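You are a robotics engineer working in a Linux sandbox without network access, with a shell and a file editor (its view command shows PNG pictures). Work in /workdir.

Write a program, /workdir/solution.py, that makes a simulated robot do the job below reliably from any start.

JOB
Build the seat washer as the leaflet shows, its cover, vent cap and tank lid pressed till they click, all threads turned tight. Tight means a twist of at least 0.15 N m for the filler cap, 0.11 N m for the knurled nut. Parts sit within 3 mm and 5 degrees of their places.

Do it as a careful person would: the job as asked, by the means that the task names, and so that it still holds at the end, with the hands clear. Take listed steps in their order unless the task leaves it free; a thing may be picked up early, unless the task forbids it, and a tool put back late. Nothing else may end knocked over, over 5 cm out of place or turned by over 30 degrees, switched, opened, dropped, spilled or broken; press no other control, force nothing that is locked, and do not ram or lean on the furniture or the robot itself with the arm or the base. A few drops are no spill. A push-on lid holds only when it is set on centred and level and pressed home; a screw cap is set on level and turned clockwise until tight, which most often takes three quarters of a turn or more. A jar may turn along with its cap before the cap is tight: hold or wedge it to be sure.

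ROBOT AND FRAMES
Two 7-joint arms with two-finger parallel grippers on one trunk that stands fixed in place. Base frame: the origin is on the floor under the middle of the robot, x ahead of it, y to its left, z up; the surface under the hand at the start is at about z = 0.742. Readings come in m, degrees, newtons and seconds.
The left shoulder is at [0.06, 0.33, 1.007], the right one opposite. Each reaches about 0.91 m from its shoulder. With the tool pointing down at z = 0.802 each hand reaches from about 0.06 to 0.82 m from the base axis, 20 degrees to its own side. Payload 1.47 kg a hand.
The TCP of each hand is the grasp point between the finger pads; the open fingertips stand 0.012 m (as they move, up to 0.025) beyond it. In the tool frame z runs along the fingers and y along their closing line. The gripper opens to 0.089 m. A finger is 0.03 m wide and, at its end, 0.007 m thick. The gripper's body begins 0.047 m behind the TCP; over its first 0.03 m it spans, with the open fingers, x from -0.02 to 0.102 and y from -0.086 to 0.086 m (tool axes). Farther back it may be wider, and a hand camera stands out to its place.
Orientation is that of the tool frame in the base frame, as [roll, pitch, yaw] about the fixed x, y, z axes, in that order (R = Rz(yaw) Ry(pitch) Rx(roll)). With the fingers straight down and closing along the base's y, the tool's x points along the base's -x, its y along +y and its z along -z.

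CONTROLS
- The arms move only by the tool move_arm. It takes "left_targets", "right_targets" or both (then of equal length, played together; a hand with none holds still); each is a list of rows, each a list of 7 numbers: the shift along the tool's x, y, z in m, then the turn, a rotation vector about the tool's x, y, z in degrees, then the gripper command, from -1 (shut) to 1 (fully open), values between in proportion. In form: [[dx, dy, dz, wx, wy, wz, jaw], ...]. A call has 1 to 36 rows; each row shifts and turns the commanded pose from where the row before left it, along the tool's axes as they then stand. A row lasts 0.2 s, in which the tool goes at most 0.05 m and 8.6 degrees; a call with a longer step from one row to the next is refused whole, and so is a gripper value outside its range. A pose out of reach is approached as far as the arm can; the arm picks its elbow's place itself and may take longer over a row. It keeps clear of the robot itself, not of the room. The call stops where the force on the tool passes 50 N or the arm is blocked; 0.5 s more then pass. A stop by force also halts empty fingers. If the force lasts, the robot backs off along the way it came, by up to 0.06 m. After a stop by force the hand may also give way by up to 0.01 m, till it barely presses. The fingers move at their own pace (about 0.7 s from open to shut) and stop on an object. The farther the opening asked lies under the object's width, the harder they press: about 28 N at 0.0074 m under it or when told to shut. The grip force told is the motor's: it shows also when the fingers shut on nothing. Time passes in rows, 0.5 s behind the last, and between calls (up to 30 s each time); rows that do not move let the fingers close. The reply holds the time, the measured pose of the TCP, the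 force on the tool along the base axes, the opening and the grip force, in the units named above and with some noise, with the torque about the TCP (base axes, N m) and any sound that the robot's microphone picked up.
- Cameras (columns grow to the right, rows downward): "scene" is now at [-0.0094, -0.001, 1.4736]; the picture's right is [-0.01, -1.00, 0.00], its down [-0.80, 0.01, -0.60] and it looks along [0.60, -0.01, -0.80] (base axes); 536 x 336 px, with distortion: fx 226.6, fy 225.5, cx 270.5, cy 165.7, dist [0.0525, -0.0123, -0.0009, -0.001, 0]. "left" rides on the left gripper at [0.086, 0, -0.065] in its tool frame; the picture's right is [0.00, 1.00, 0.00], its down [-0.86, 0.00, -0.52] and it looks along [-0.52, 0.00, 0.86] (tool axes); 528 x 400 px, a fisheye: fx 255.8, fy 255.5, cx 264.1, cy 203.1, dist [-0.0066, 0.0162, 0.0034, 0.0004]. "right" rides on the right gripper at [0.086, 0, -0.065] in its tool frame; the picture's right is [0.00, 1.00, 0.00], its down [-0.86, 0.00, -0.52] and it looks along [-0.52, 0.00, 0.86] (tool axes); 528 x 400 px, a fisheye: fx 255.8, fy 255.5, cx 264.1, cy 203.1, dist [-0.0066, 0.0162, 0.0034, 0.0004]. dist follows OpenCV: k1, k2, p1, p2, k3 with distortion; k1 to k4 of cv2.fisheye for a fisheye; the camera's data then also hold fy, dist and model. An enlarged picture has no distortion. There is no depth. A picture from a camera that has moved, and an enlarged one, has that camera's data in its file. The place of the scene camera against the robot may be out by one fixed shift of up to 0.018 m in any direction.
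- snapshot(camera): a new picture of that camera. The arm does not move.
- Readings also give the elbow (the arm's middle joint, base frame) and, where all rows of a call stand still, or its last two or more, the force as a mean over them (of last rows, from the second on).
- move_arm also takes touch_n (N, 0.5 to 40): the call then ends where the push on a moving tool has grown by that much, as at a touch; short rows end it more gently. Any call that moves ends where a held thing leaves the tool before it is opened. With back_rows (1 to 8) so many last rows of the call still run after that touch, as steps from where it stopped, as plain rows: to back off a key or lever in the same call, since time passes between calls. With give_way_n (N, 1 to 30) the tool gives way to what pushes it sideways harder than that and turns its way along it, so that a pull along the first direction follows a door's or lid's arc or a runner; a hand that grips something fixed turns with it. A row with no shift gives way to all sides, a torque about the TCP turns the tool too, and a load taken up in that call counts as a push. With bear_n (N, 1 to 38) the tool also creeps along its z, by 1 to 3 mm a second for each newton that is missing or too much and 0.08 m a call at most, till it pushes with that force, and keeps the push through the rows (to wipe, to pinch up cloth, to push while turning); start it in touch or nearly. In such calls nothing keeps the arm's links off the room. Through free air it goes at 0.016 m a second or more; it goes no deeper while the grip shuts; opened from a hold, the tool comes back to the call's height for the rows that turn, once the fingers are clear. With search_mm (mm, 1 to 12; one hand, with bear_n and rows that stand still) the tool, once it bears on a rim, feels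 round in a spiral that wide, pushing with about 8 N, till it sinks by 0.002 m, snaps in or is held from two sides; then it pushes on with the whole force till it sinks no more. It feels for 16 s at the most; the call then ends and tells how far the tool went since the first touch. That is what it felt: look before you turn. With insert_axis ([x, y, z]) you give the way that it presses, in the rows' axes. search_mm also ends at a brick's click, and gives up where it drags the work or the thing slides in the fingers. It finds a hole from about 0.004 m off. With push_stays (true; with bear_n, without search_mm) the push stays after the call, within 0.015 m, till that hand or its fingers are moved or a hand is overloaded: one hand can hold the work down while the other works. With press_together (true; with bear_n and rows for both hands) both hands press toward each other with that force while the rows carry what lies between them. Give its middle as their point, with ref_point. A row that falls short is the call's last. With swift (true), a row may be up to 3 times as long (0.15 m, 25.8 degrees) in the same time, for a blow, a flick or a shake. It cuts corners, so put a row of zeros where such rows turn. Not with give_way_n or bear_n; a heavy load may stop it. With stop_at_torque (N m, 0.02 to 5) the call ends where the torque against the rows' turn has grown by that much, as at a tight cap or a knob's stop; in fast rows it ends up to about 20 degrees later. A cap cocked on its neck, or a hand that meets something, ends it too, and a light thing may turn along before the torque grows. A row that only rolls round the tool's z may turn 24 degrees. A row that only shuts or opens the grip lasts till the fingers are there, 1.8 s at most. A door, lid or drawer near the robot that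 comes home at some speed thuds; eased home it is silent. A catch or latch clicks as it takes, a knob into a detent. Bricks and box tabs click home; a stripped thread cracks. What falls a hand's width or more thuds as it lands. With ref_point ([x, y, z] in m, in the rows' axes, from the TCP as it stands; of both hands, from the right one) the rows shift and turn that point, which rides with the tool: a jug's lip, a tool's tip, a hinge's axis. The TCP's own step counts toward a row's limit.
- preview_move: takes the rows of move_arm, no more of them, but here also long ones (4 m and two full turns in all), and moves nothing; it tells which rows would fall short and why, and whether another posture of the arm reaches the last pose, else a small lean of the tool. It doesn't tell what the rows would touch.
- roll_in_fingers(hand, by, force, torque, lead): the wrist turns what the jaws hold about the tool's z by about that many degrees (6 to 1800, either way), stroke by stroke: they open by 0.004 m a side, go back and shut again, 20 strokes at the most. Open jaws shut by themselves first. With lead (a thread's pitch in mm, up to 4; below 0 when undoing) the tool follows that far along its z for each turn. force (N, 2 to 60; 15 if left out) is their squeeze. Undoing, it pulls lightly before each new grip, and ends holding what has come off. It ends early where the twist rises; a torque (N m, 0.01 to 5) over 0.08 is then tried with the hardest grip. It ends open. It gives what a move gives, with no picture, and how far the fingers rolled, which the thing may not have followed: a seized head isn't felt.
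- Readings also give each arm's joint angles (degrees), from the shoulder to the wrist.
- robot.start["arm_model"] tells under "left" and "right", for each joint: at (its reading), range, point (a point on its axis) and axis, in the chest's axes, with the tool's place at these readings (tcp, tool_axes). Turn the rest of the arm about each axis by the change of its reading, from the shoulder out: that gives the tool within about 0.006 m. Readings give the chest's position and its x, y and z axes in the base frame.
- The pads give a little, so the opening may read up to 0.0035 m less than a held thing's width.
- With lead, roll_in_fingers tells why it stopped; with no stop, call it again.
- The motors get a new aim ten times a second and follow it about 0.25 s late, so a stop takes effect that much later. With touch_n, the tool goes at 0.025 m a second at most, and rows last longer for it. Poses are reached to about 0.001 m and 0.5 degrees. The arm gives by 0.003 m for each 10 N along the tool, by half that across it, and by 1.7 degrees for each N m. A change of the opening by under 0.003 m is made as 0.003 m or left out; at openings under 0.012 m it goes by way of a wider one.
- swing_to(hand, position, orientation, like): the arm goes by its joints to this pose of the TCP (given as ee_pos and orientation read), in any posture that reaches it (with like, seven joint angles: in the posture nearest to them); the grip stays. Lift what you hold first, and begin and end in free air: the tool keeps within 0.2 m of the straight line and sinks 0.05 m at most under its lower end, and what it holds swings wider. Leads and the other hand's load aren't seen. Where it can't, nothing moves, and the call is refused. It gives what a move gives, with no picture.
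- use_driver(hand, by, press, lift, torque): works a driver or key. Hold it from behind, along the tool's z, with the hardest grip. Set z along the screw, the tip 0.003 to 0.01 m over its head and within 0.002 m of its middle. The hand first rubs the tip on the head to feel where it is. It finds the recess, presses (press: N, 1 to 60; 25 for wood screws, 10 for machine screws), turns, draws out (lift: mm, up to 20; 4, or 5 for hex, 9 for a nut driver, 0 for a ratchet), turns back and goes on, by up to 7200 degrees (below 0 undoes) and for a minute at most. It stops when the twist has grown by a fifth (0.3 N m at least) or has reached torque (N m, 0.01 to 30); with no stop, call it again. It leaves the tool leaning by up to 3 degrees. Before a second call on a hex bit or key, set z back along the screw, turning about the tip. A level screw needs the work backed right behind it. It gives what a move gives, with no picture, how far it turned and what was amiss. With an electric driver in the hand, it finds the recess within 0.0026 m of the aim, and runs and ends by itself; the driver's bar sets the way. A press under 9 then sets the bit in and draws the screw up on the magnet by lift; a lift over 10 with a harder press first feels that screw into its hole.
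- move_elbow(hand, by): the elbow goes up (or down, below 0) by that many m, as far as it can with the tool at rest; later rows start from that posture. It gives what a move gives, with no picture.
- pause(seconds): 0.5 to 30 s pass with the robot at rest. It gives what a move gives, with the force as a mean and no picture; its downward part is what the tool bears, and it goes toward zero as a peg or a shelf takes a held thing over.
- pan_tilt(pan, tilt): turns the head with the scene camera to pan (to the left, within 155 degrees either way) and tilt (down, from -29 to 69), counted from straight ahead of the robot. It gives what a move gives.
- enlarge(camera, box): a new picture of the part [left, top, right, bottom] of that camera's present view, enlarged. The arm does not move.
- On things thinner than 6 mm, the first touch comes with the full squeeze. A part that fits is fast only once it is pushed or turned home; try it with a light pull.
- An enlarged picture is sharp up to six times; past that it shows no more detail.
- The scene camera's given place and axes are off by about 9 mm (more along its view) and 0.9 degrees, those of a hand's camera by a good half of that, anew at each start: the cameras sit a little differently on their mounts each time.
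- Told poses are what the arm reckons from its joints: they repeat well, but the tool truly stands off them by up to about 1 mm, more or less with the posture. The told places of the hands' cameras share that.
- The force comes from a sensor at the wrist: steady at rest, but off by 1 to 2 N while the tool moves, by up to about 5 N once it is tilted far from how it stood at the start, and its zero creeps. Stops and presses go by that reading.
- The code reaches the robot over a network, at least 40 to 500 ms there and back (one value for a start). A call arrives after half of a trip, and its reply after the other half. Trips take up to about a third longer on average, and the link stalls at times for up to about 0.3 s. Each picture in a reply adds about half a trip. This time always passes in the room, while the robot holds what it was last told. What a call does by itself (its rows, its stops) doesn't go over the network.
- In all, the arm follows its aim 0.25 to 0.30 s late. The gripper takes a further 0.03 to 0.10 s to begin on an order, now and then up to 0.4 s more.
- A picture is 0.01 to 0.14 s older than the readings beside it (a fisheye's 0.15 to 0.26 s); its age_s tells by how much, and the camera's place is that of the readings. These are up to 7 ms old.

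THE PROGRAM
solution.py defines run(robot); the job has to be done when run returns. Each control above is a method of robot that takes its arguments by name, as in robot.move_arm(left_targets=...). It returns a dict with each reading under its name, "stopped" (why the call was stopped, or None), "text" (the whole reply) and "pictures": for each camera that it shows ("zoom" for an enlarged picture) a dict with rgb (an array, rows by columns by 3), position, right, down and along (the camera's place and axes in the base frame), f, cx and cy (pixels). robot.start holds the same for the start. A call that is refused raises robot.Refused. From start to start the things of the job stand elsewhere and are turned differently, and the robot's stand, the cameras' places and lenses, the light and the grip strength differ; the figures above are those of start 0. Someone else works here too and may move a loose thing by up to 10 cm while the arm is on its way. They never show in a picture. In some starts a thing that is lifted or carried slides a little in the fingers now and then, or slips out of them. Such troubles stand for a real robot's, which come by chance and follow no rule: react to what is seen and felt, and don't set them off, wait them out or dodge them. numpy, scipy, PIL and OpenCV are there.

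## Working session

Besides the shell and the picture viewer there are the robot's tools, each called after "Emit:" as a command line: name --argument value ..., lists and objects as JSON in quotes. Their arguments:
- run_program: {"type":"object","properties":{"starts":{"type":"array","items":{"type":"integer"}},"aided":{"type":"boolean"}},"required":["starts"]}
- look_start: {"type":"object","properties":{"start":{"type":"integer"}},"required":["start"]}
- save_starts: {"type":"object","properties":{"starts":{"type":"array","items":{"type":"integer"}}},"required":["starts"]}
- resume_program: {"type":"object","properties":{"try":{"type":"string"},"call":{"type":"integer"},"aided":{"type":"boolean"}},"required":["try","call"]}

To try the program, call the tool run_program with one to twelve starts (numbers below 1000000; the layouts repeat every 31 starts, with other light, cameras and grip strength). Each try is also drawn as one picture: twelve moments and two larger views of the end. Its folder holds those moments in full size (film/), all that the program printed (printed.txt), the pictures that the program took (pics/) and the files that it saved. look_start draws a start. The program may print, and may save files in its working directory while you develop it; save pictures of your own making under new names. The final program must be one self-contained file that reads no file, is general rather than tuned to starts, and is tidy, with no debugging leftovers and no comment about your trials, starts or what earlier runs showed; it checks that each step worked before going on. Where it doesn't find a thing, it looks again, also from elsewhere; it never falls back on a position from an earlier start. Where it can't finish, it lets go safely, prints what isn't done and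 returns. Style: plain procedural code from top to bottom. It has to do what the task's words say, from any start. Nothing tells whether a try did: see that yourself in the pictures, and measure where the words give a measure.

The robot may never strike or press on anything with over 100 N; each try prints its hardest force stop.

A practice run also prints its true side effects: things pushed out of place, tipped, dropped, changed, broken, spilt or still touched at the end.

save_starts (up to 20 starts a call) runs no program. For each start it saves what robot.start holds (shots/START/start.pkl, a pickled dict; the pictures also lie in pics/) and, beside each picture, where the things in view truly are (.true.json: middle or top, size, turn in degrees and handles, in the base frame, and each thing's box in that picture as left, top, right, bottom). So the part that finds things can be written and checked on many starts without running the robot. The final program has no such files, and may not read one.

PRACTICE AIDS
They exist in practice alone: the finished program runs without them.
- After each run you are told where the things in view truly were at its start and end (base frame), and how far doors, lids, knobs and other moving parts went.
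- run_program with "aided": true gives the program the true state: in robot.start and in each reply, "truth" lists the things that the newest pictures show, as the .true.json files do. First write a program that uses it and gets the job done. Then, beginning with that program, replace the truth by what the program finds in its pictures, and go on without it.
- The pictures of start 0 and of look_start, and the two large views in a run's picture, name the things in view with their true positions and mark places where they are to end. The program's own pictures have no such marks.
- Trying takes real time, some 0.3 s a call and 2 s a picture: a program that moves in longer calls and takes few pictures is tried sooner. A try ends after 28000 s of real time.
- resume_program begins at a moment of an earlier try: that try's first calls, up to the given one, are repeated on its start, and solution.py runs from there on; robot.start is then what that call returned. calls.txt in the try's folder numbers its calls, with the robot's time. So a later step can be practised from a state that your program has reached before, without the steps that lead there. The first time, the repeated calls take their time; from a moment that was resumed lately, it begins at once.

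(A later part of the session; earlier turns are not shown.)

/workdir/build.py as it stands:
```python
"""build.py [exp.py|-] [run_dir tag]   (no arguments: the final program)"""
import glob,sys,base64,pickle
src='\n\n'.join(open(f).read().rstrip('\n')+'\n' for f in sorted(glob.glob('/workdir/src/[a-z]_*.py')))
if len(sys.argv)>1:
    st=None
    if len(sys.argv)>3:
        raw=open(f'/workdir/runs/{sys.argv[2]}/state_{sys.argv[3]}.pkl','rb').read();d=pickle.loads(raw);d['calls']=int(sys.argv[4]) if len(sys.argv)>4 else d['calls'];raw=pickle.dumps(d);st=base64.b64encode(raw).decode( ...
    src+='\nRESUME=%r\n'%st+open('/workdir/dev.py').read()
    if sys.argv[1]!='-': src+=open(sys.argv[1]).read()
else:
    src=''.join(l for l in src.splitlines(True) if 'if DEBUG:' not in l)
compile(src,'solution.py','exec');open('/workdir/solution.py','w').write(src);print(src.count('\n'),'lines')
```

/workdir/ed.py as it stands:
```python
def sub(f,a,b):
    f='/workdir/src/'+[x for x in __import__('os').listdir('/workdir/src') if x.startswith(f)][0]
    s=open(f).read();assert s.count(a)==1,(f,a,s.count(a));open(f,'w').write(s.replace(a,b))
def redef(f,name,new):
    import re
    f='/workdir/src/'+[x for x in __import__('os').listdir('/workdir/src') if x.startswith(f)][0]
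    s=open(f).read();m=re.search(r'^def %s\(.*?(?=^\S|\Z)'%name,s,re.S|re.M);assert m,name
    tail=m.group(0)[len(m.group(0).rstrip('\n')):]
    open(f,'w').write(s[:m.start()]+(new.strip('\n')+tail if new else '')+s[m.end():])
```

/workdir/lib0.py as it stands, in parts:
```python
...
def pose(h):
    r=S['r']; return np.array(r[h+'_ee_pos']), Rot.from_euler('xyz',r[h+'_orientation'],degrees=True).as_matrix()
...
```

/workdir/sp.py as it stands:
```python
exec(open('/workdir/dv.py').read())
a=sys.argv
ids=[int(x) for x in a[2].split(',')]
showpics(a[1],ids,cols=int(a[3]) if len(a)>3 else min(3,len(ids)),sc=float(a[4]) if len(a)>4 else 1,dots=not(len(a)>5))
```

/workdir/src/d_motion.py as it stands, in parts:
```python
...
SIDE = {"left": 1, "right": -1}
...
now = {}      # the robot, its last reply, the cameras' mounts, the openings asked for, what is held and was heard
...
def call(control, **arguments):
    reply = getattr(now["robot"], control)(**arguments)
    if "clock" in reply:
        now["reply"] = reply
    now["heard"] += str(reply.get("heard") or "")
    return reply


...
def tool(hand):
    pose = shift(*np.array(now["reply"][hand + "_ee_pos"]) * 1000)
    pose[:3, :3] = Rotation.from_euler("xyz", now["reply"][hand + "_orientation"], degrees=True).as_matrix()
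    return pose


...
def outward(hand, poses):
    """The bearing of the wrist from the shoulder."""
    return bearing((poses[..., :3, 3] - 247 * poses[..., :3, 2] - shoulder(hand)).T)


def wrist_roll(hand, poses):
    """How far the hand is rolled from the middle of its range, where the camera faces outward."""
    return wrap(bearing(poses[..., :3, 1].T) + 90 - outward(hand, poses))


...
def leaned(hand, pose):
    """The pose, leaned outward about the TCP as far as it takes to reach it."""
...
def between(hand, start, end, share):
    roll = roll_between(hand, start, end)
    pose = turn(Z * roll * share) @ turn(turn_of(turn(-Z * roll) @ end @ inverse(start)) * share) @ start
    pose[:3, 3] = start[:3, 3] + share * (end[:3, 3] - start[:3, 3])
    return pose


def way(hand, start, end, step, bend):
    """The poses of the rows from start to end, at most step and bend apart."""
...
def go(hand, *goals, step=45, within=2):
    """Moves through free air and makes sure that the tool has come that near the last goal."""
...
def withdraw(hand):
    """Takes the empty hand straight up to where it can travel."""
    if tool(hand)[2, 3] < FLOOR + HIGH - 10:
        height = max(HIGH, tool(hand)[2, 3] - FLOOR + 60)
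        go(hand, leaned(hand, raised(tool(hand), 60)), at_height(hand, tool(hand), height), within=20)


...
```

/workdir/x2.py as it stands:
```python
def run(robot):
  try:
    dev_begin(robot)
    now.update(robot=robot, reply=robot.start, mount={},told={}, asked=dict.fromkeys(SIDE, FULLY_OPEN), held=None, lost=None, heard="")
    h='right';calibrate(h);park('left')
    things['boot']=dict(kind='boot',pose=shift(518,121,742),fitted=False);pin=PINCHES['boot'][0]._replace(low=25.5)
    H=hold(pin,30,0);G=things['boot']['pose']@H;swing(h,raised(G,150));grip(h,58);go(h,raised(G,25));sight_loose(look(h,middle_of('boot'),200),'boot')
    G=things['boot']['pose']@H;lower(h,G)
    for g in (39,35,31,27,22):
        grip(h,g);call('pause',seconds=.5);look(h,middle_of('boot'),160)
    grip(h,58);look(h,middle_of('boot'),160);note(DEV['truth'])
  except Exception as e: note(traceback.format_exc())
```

Emit:
run_program --starts '[5]' --aided true

```text
start 5: the program ran to its end; ended at 17 s after 9 calls; force stops 0; side effects: none; picture: runs/030_start5/film.png
truly, at the start (base frame, m): washer base middle [0.688, -0.182, 0.766], turned -4.0 degrees; tank seal middle [0.549, 0.045, 0.746], turned 57.0 degrees; tank seal middle [0.665, 0.199, 0.746], turned 1.0 degrees; clean tank middle [0.618, 0.049, 0.799], turned -4.0 degrees; strainer middle [0.695, 0.012, 0.753], turned -21.0 degrees; waste tank middle [0.809, -0.367, 0.79], turned -177.0 degrees; float middle [0.48, -0.353, 0.751], turned -175.0 degrees; motor boot middle [0.518, 0.121, 0.76], turned 157.0 degrees; motor middle [0.495, 0.007, 0.782], turned -174.0 degrees; impeller middle [0.488, -0.061, 0.748], turned -146.0 degrees; foam filter middle [0.486, -0.142, 0.751], turned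 -69.0 degrees; brush nozzle middle [0.75, -0.04, 0.786], turned 83.0 degrees; filler cap middle [0.759, 0.098, 0.754], turned -156.0 degrees; tank lid middle [0.664, -0.385, 0.756], turned 11.0 degrees; knurled nut middle [0.754, 0.16, 0.748], turned -29.0 degrees; motor cover middle [0.536, -0.412, 0.771], turned -7.0 degrees
truly, at the end (base frame, m): washer base middle [0.688, -0.182, 0.766], turned -4.0 degrees; tank seal middle [0.549, 0.045, 0.746], turned 57.0 degrees; tank seal middle [0.665, 0.199, 0.746], turned 1.0 degrees; clean tank middle [0.618, 0.049, 0.799], turned -4.0 degrees; strainer middle [0.695, 0.012, 0.753], turned -21.0 degrees; waste tank middle [0.809, -0.367, 0.79], turned -177.0 degrees; float middle [0.48, -0.353, 0.751], turned -175.0 degrees; motor boot middle [0.587, 0.135, 0.76], turned 162.0 degrees; motor middle [0.495, 0.007, 0.782], turned -174.0 degrees; impeller middle [0.488, -0.061, 0.748], turned -146.0 degrees; foam filter middle [0.486, -0.142, 0.751], turned -69.0 degrees; brush nozzle middle [0.75, -0.04, 0.786], turned 83.0 degrees; filler cap middle [0.759, 0.098, 0.754], turned -156.0 degrees; tank lid middle [0.664, -0.385, 0.756], turned 11.0 degrees; knurled nut middle [0.754, 0.16, 0.748], turned -29.0 degrees; motor cover middle [0.536, -0.412, 0.771], turned -7.0 degrees
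```

```bash
cd /workdir; sed -i "s/H=hold(pin,30,0);G=things/now['area']=(np.array([400,-450]),np.array([850,400]));swing(h,at_height(h,things['boot']['pose']@hold(pin,30,0),150));seek('boot');h='right';park('left');H=hold(pin,30,0);G=things/" x2.py; python3 build.py x2.py
```

```text
1639 lines
```

Emit:
run_program --starts '[5]' --aided true

```text
start 5: the program ran to its end; ended at 21 s after 11 calls; force stops 0; side effects: none; picture: runs/031_start5/film.png
truly, at the start (base frame, m): washer base middle [0.688, -0.182, 0.766], turned -4.0 degrees; tank seal middle [0.549, 0.045, 0.746], turned 57.0 degrees; tank seal middle [0.665, 0.199, 0.746], turned 1.0 degrees; clean tank middle [0.618, 0.049, 0.799], turned -4.0 degrees; strainer middle [0.695, 0.012, 0.753], turned -21.0 degrees; waste tank middle [0.809, -0.367, 0.79], turned -177.0 degrees; float middle [0.48, -0.353, 0.751], turned -175.0 degrees; motor boot middle [0.518, 0.121, 0.76], turned 157.0 degrees; motor middle [0.495, 0.007, 0.782], turned -174.0 degrees; impeller middle [0.488, -0.061, 0.748], turned -146.0 degrees; foam filter middle [0.486, -0.142, 0.751], turned -69.0 degrees; brush nozzle middle [0.75, -0.04, 0.786], turned 83.0 degrees; filler cap middle [0.759, 0.098, 0.754], turned -156.0 degrees; tank lid middle [0.664, -0.385, 0.756], turned 11.0 degrees; knurled nut middle [0.754, 0.16, 0.748], turned -29.0 degrees; motor cover middle [0.536, -0.412, 0.771], turned -7.0 degrees
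truly, at the end (base frame, m): washer base middle [0.688, -0.182, 0.766], turned -4.0 degrees; tank seal middle [0.549, 0.045, 0.746], turned 57.0 degrees; tank seal middle [0.665, 0.199, 0.746], turned 1.0 degrees; clean tank middle [0.618, 0.049, 0.799], turned -4.0 degrees; strainer middle [0.695, 0.012, 0.753], turned -21.0 degrees; waste tank middle [0.809, -0.367, 0.79], turned -177.0 degrees; float middle [0.48, -0.353, 0.751], turned -175.0 degrees; motor boot middle [0.518, 0.121, 0.76], turned 157.0 degrees; motor middle [0.495, 0.007, 0.782], turned -174.0 degrees; impeller middle [0.488, -0.061, 0.748], turned -146.0 degrees; foam filter middle [0.486, -0.142, 0.751], turned -69.0 degrees; brush nozzle middle [0.75, -0.04, 0.786], turned 83.0 degrees; filler cap middle [0.759, 0.098, 0.754], turned -156.0 degrees; tank lid middle [0.664, -0.385, 0.756], turned 11.0 degrees; knurled nut middle [0.754, 0.16, 0.748], turned -29.0 degrees; motor cover middle [0.536, -0.412, 0.771], turned -7.0 degrees
```

```bash
cd /workdir; tail -22 runs/031_start5/log.txt | cut -c1-200
```

```text
#7 14s move_ R 5  [518.2, 120.8, 991.9] F [-0.2, 0.4, 0.5] Tz 0.01 g 88.9 0.0   
#8 17s swing R 0  [379.8, -500.6, 1042.0] F [-0.2, 0.9, 0.4] Tz -0.02 g 88.9 0.1 J[-64, -36, 24, 137, 26, 68, -50]  
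#9 20s swing L 0  [469.3, 120.6, 1016.8] F [0.0, -0.2, 0.1] Tz 0.0 g 88.9 0.1 J[33, -12, -3, 126, -9, 55, 35]  
#10 21s move_ L 3  [469.4, 121.0, 1017.0] F [0.2, -0.1, -0.1] Tz -0.01 g 88.9 0.0   
Traceback (most recent call last):
  File "solution.py", line 1634, in run
    now['area']=(np.array([400,-450]),np.array([850,400]));swing(h,at_height(h,things['boot']['pose']@hold(pin,30,0),150));seek('boot');h='right';park('left');H=hold(pin,30,0);G=things['boot']['pose']
                                                                                                                           ~~~~^^^^^^^^
  File "solution.py", line 904, in seek
    pictures.append(overview(x + offset[0], y + offset[1]))
                    ~~~~~~~~^^^^^^^^^^^^^^^^^^^^^^^^^^^^^^
  File "solution.py", line 879, in overview
    return wide(hand)
  File "solution.py", line 645, in wide
    return enlarged(hand, (114, 0, 414, 300), 436)
  File "solution.py", line 1551, in enlarged
    p = _enlarged(hand, box, rows); DEV["pics"] += 1; p["id"] = DEV["calls"]; p["hand"] = hand
  File "solution.py", line 640, in enlarged
    "camera": tool(hand) @ now["mount"][hand], "tool": tool(hand), "gap": opening(hand)})
                           ~~~~~~~~~~~~^^^^^^
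KeyError: 'left'
```

```bash
cd /workdir; sed -i "s/h='right';calibrate(h);/h='right';calibrate(h);calibrate('left');/; s/,150));seek('boot')/,150));go(h,at_height(h,tool(h),70));seek('boot')/" x2.py; python3 build.py x2.py
```

```text
1639 lines
```

Emit:
run_program --starts '[5]'

```text
start 5: the program ran to its end; ended at 42 s after 24 calls; force stops 0; side effects: none; picture: runs/032_start5/film.png
truly, at the start (base frame, m): washer base middle [0.688, -0.182, 0.766], turned -4.0 degrees; tank seal middle [0.549, 0.045, 0.746], turned 57.0 degrees; tank seal middle [0.665, 0.199, 0.746], turned 1.0 degrees; clean tank middle [0.618, 0.049, 0.799], turned -4.0 degrees; strainer middle [0.695, 0.012, 0.753], turned -21.0 degrees; waste tank middle [0.809, -0.367, 0.79], turned -177.0 degrees; float middle [0.48, -0.353, 0.751], turned -175.0 degrees; motor boot middle [0.518, 0.121, 0.76], turned 157.0 degrees; motor middle [0.495, 0.007, 0.782], turned -174.0 degrees; impeller middle [0.488, -0.061, 0.748], turned -146.0 degrees; foam filter middle [0.486, -0.142, 0.751], turned -69.0 degrees; brush nozzle middle [0.75, -0.04, 0.786], turned 83.0 degrees; filler cap middle [0.759, 0.098, 0.754], turned -156.0 degrees; tank lid middle [0.664, -0.385, 0.756], turned 11.0 degrees; knurled nut middle [0.754, 0.16, 0.748], turned -29.0 degrees; motor cover middle [0.536, -0.412, 0.771], turned -7.0 degrees
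truly, at the end (base frame, m): washer base middle [0.688, -0.182, 0.766], turned -4.0 degrees; tank seal middle [0.549, 0.045, 0.746], turned 57.0 degrees; tank seal middle [0.665, 0.199, 0.746], turned 1.0 degrees; clean tank middle [0.618, 0.049, 0.799], turned -4.0 degrees; strainer middle [0.695, 0.012, 0.753], turned -21.0 degrees; waste tank middle [0.809, -0.367, 0.79], turned -177.0 degrees; float middle [0.48, -0.353, 0.751], turned -175.0 degrees; motor boot middle [0.596, 0.144, 0.76], turned 158.0 degrees; motor middle [0.495, 0.007, 0.782], turned -174.0 degrees; impeller middle [0.488, -0.061, 0.748], turned -146.0 degrees; foam filter middle [0.486, -0.142, 0.751], turned -69.0 degrees; brush nozzle middle [0.75, -0.04, 0.786], turned 83.0 degrees; filler cap middle [0.759, 0.098, 0.754], turned -156.0 degrees; tank lid middle [0.664, -0.385, 0.756], turned 11.0 degrees; knurled nut middle [0.754, 0.16, 0.748], turned -29.0 degrees; motor cover middle [0.536, -0.412, 0.771], turned -7.0 degrees
```

```bash
cd /workdir; tail -24 runs/032_start5/log.txt | cut -c1-170
```

```text
  File "solution.py", line 1536, in call
    r = _call(control, **k)
  File "solution.py", line 439, in call
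    reply = getattr(now["robot"], control)(**arguments)
           ~~~~~~~~~~~~^^
Refused: it found no way there; nothing moved

During handling of the above exception, another exception occurred:

Traceback (most recent call last):
  File "solution.py", line 1634, in run
    now['area']=(np.array([400,-450]),np.array([850,400]));swing(h,at_height(h,things['boot']['pose']@hold(pin,30,0),150));go(h,at_height(h,tool(h),70));seek('boot');h='r
                                                                                                                                                                          
  File "solution.py", line 613, in swing
    go(hand, pose)
    ~~^^^^^^^^^^^^
  File "solution.py", line 559, in go
    raise Trouble("the arm can't reach there")
<run_path>.Trouble: the arm can't reach there
```

```bash
cd /workdir; grep "^#" runs/032_start5/log.txt | tail -14| cut -c1-330
```

```text
#11 19s move_ R 4  [518.7, 120.5, 811.6] F [0.0, 0.2, 0.7] Tz 0.01 g 88.9 0.1   
#12 21s move_ R 7  [518.2, 120.7, 992.5] F [0.1, 0.6, 0.5] Tz 0.01 g 88.9 0.0   
#13 24s swing R 0  [380.1, -500.2, 1042.3] F [0.0, 0.7, 0.1] Tz -0.02 g 88.9 0.1 J[-64, -36, 24, 137, 26, 68, -51]  
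#14 27s swing L 0  [470.2, 120.4, 1017.2] F [0.0, -0.1, 0.0] Tz -0.02 g 88.9 0.0 J[33, -12, -3, 125, -9, 55, 35]  
#15 29s move_ L 3  [470.0, 120.9, 1017.2] F [0.1, -0.1, 0.1] Tz -0.01 g 88.9 0.0   
#16 picture left
#17 31s swing L 0  [372.0, 211.6, 1016.6] F [-0.1, -0.2, -0.1] Tz -0.02 g 88.9 0.0 J[60, -46, -28, 145, -30, 68, 48]  
#18 32s move_ L 3  [372.1, 211.3, 1016.6] F [0.0, -0.2, -0.2] Tz -0.01 g 88.9 0.0   
#19 picture left
#20 36s swing L 0  [380.3, 500.2, 1041.6] F [0.1, -0.1, -0.2] Tz -0.01 g 88.9 0.2 J[-64, -37, 25, 137, 26, 68, -50]  
#21 swing_to REFUSED it found no way there; nothing moved
#22 40s move_ R 18  [591.8, 124.3, 944.5] F [0.3, 0.3, 0.3] Tz 0.01 g 88.9 0.1 J[-130, -67, 129, 23, 46, 97, 3]  {'right hand out of reach, approached as far as the arm can': 'row 16 (row 16: the arm is stretched; short by 0.02 m and 1.0 degrees)'}
#23 41s move_ R 3  [591.9, 124.3, 943.8] F [0.5, 1.0, 0.3] Tz 0.0 g 88.9 0.1   {'right hand out of reach, approached as far as the arm can': 'row 1 (row 1: the arm is stretched; short by 0.02 m and 1.0 degrees)'}
#24 42s move_ R 3  [591.1, 125.3, 943.5] F [-0.2, 0.6, 0.4] Tz 0.01 g 88.9 0.1   {'right hand out of reach, approached as far as the arm can': 'row 1 (row 1: the arm is stretched; short by 0.02 m and 1.0 degrees)'}
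```

```bash
cd /workdir; grep "search" runs/032_start5/log.txt; python3 sp.py 032_start5 16,19 2 1 nodots
```

```text
   search boot 1 0.35 [602.35 145.67 742.  ] tilt 0.0 yaw 0.1
   search boot 2 0.60 [598.64 143.22 742.  ] tilt 0.0 yaw -0.1
```

View /workdir/v.png

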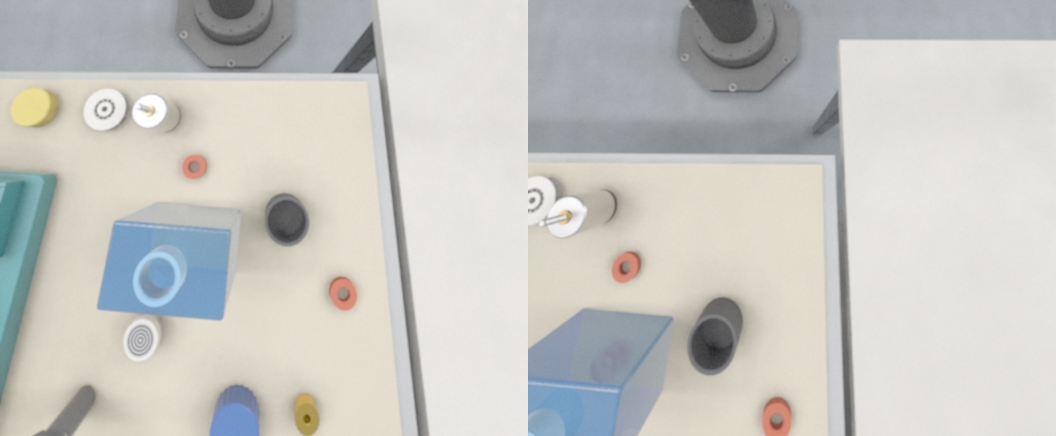

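```bash
cd /workdir; python3 - <<'E'
from ed import *
redef('d_m','swing','''
def swing_to(hand, pose):
    """Swings the hand by its joints to a pose, with the elbow up. Returns whether the arm found a way."""
    like = [-SIDE[hand] * outward(hand, pose), -10, 0, 100, 0, 60, SIDE[hand] * wrist_roll(hand, pose)]
    orientation = Rotation.from_matrix(pose[:3, :3]).as_euler("xyz", degrees=True)
    try:
        call("swing_to", hand=hand, position=(pose[:3, 3] / 1000).tolist(), orientation=orientation.tolist(),
             like=[float(angle) for angle in like])
    except now["robot"].Refused:
        return False
    now["told"][hand] = pose
    return True


def swing(hand, pose):
    """Takes the empty hand high over the table to a pose, if need be in several stages."""
    withdraw(hand)
    for share in (0.5, 0.35, 0.65, 0.2):
        if swing_to(hand, pose):
            return
        swing_to(hand, leaned(hand, between(hand, tool(hand), pose, share)))
    go(hand, pose)
''')
E
python3 build.py x2.py
```

```text
1649 lines
```

Emit:
run_program --starts '[5]' --aided true

```text
start 5: the program ran to its end; ended at 59 s after 39 calls; force stops 0; side effects: none; picture: runs/033_start5/film.png
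truly, at the start (base frame, m): washer base middle [0.688, -0.182, 0.766], turned -4.0 degrees; tank seal middle [0.549, 0.045, 0.746], turned 57.0 degrees; tank seal middle [0.665, 0.199, 0.746], turned 1.0 degrees; clean tank middle [0.618, 0.049, 0.799], turned -4.0 degrees; strainer middle [0.695, 0.012, 0.753], turned -21.0 degrees; waste tank middle [0.809, -0.367, 0.79], turned -177.0 degrees; float middle [0.48, -0.353, 0.751], turned -175.0 degrees; motor boot middle [0.518, 0.121, 0.76], turned 157.0 degrees; motor middle [0.495, 0.007, 0.782], turned -174.0 degrees; impeller middle [0.488, -0.061, 0.748], turned -146.0 degrees; foam filter middle [0.486, -0.142, 0.751], turned -69.0 degrees; brush nozzle middle [0.75, -0.04, 0.786], turned 83.0 degrees; filler cap middle [0.759, 0.098, 0.754], turned -156.0 degrees; tank lid middle [0.664, -0.385, 0.756], turned 11.0 degrees; knurled nut middle [0.754, 0.16, 0.748], turned -29.0 degrees; motor cover middle [0.536, -0.412, 0.771], turned -7.0 degrees
truly, at the end (base frame, m): washer base middle [0.688, -0.182, 0.766], turned -4.0 degrees; tank seal middle [0.549, 0.045, 0.746], turned 57.0 degrees; tank seal middle [0.665, 0.199, 0.746], turned 1.0 degrees; clean tank middle [0.618, 0.049, 0.799], turned -4.0 degrees; waste tank middle [0.809, -0.367, 0.79], turned -177.0 degrees; float middle [0.48, -0.353, 0.751], turned -175.0 degrees; motor boot middle [0.518, 0.121, 0.76], turned 163.0 degrees; motor middle [0.495, 0.007, 0.782], turned -174.0 degrees; impeller middle [0.488, -0.061, 0.748], turned -146.0 degrees; foam filter middle [0.486, -0.142, 0.751], turned -69.0 degrees; brush nozzle middle [0.75, -0.04, 0.786], turned 83.0 degrees; filler cap middle [0.759, 0.098, 0.754], turned -156.0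 degrees; tank lid middle [0.664, -0.385, 0.756], turned 11.0 degrees; knurled nut middle [0.754, 0.16, 0.748], turned -29.0 degrees; motor cover middle [0.536, -0.412, 0.771], turned -7.0 degrees; vent cap middle [0.471, -0.245, 0.753], turned 127.0 degrees
```

```bash
cd /workdir; tail -n +22 runs/033_start5/log.txt | cut -c1-150
```

```text
#19 37s move_ R 3  [519.9, 120.5, 940.9] F [-0.2, 0.6, 0.1] Tz 0.01 g 58.1 0.0   
#20 38s move_ R 5  [519.3, 120.5, 816.3] F [0.2, 0.5, 0.4] Tz 0.01 g 58.1 0.0   
#21 picture right
   sight boot 0.94 d[-1.7  -0.28  0.73] r[-0.21  0.16 -0.01] [518.01 120.37 742.73] tilt 0.3 yaw -0.0
   sight boot 0 d[0. 0. 0.] r[-0.  0.  0.] [518.01 120.37 742.73] tilt 0.3 yaw -0.0
      true-minus-mine boot [-0.1  0.6 -0.7] true [0.518, 0.121, 0.76] tilt 0 yaw 157.0
#22 41s move_ R 7 {'touch_n': 5} [518.3, 120.0, 791.4] F [0.3, 0.5, 0.5] Tz 0.01 g 58.1 0.1   
#23 43s move_ R 3  [518.2, 120.2, 791.6] F [0.2, 0.7, 0.6] Tz 0.01 g 39.5 1.6   
#24 44s pause R 0 {'seconds': 0.5} [518.2, 120.2, 791.6] F [0.1, 0.6, 0.7] Tz 0.01 g 39.5 1.8   
#25 picture right
#26 46s move_ R 3  [518.1, 120.2, 791.8] F [-0.3, 0.3, 0.5] Tz 0.0 g 36.5 7.7   
#27 48s pause R 0 {'seconds': 0.5} [518.1, 120.3, 791.7] F [-0.1, 0.4, 0.6] Tz 0.0 g 44.8 0.0   
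#28 picture right
#29 50s move_ R 3  [518.0, 120.2, 792.0] F [0.2, 0.4, 0.2] Tz 0.0 g 33.1 8.9   
#30 51s pause R 0 {'seconds': 0.5} [518.0, 120.2, 792.0] F [-0.1, 0.3, 0.2] Tz -0.01 g 33.1 8.7   
#31 picture right
#32 53s move_ R 3  [518.0, 120.2, 792.0] F [0.1, 0.3, 0.2] Tz 0.0 g 31.2 14.9   
#33 54s pause R 0 {'seconds': 0.5} [518.1, 120.2, 792.0] F [0.1, 0.4, 0.2] Tz 0.01 g 31.2 15.5   
#34 picture right
#35 56s move_ R 3  [518.0, 120.3, 792.2] F [-0.1, 0.5, 0.4] Tz 0.0 g 29.6 22.5   
#36 57s pause R 0 {'seconds': 0.5} [518.0, 120.2, 792.2] F [-0.1, 0.6, 0.6] Tz 0.0 g 29.6 22.4   
#37 picture right
#38 59s move_ R 3  [518.1, 120.1, 791.3] F [0.4, 0.5, 0.4] Tz 0.01 g 57.8 0.0   
#39 picture right
[{'name': 'washer base', 'centre': [0.688, -0.182, 0.766], 'size': [0.27, 0.14, 0.048], 'yaw': -4.0, 'tilt': 0, 'foot_top_z': [0.742, 0.79]}, {'name':
```

```bash
cd /workdir; python3 sp.py 033_start5 25,28,31,34,37,39 3 0.7 nodots; sed -n 24,30p runs/033_start5/calls.txt | cut -c1-250
```

```text
24 44.0 s pause
25 44.3 s enlarge
26 46.3 s move_arm
27 47.6 s pause
28 47.8 s enlarge
29 49.6 s move_arm
30 50.8 s pause
```

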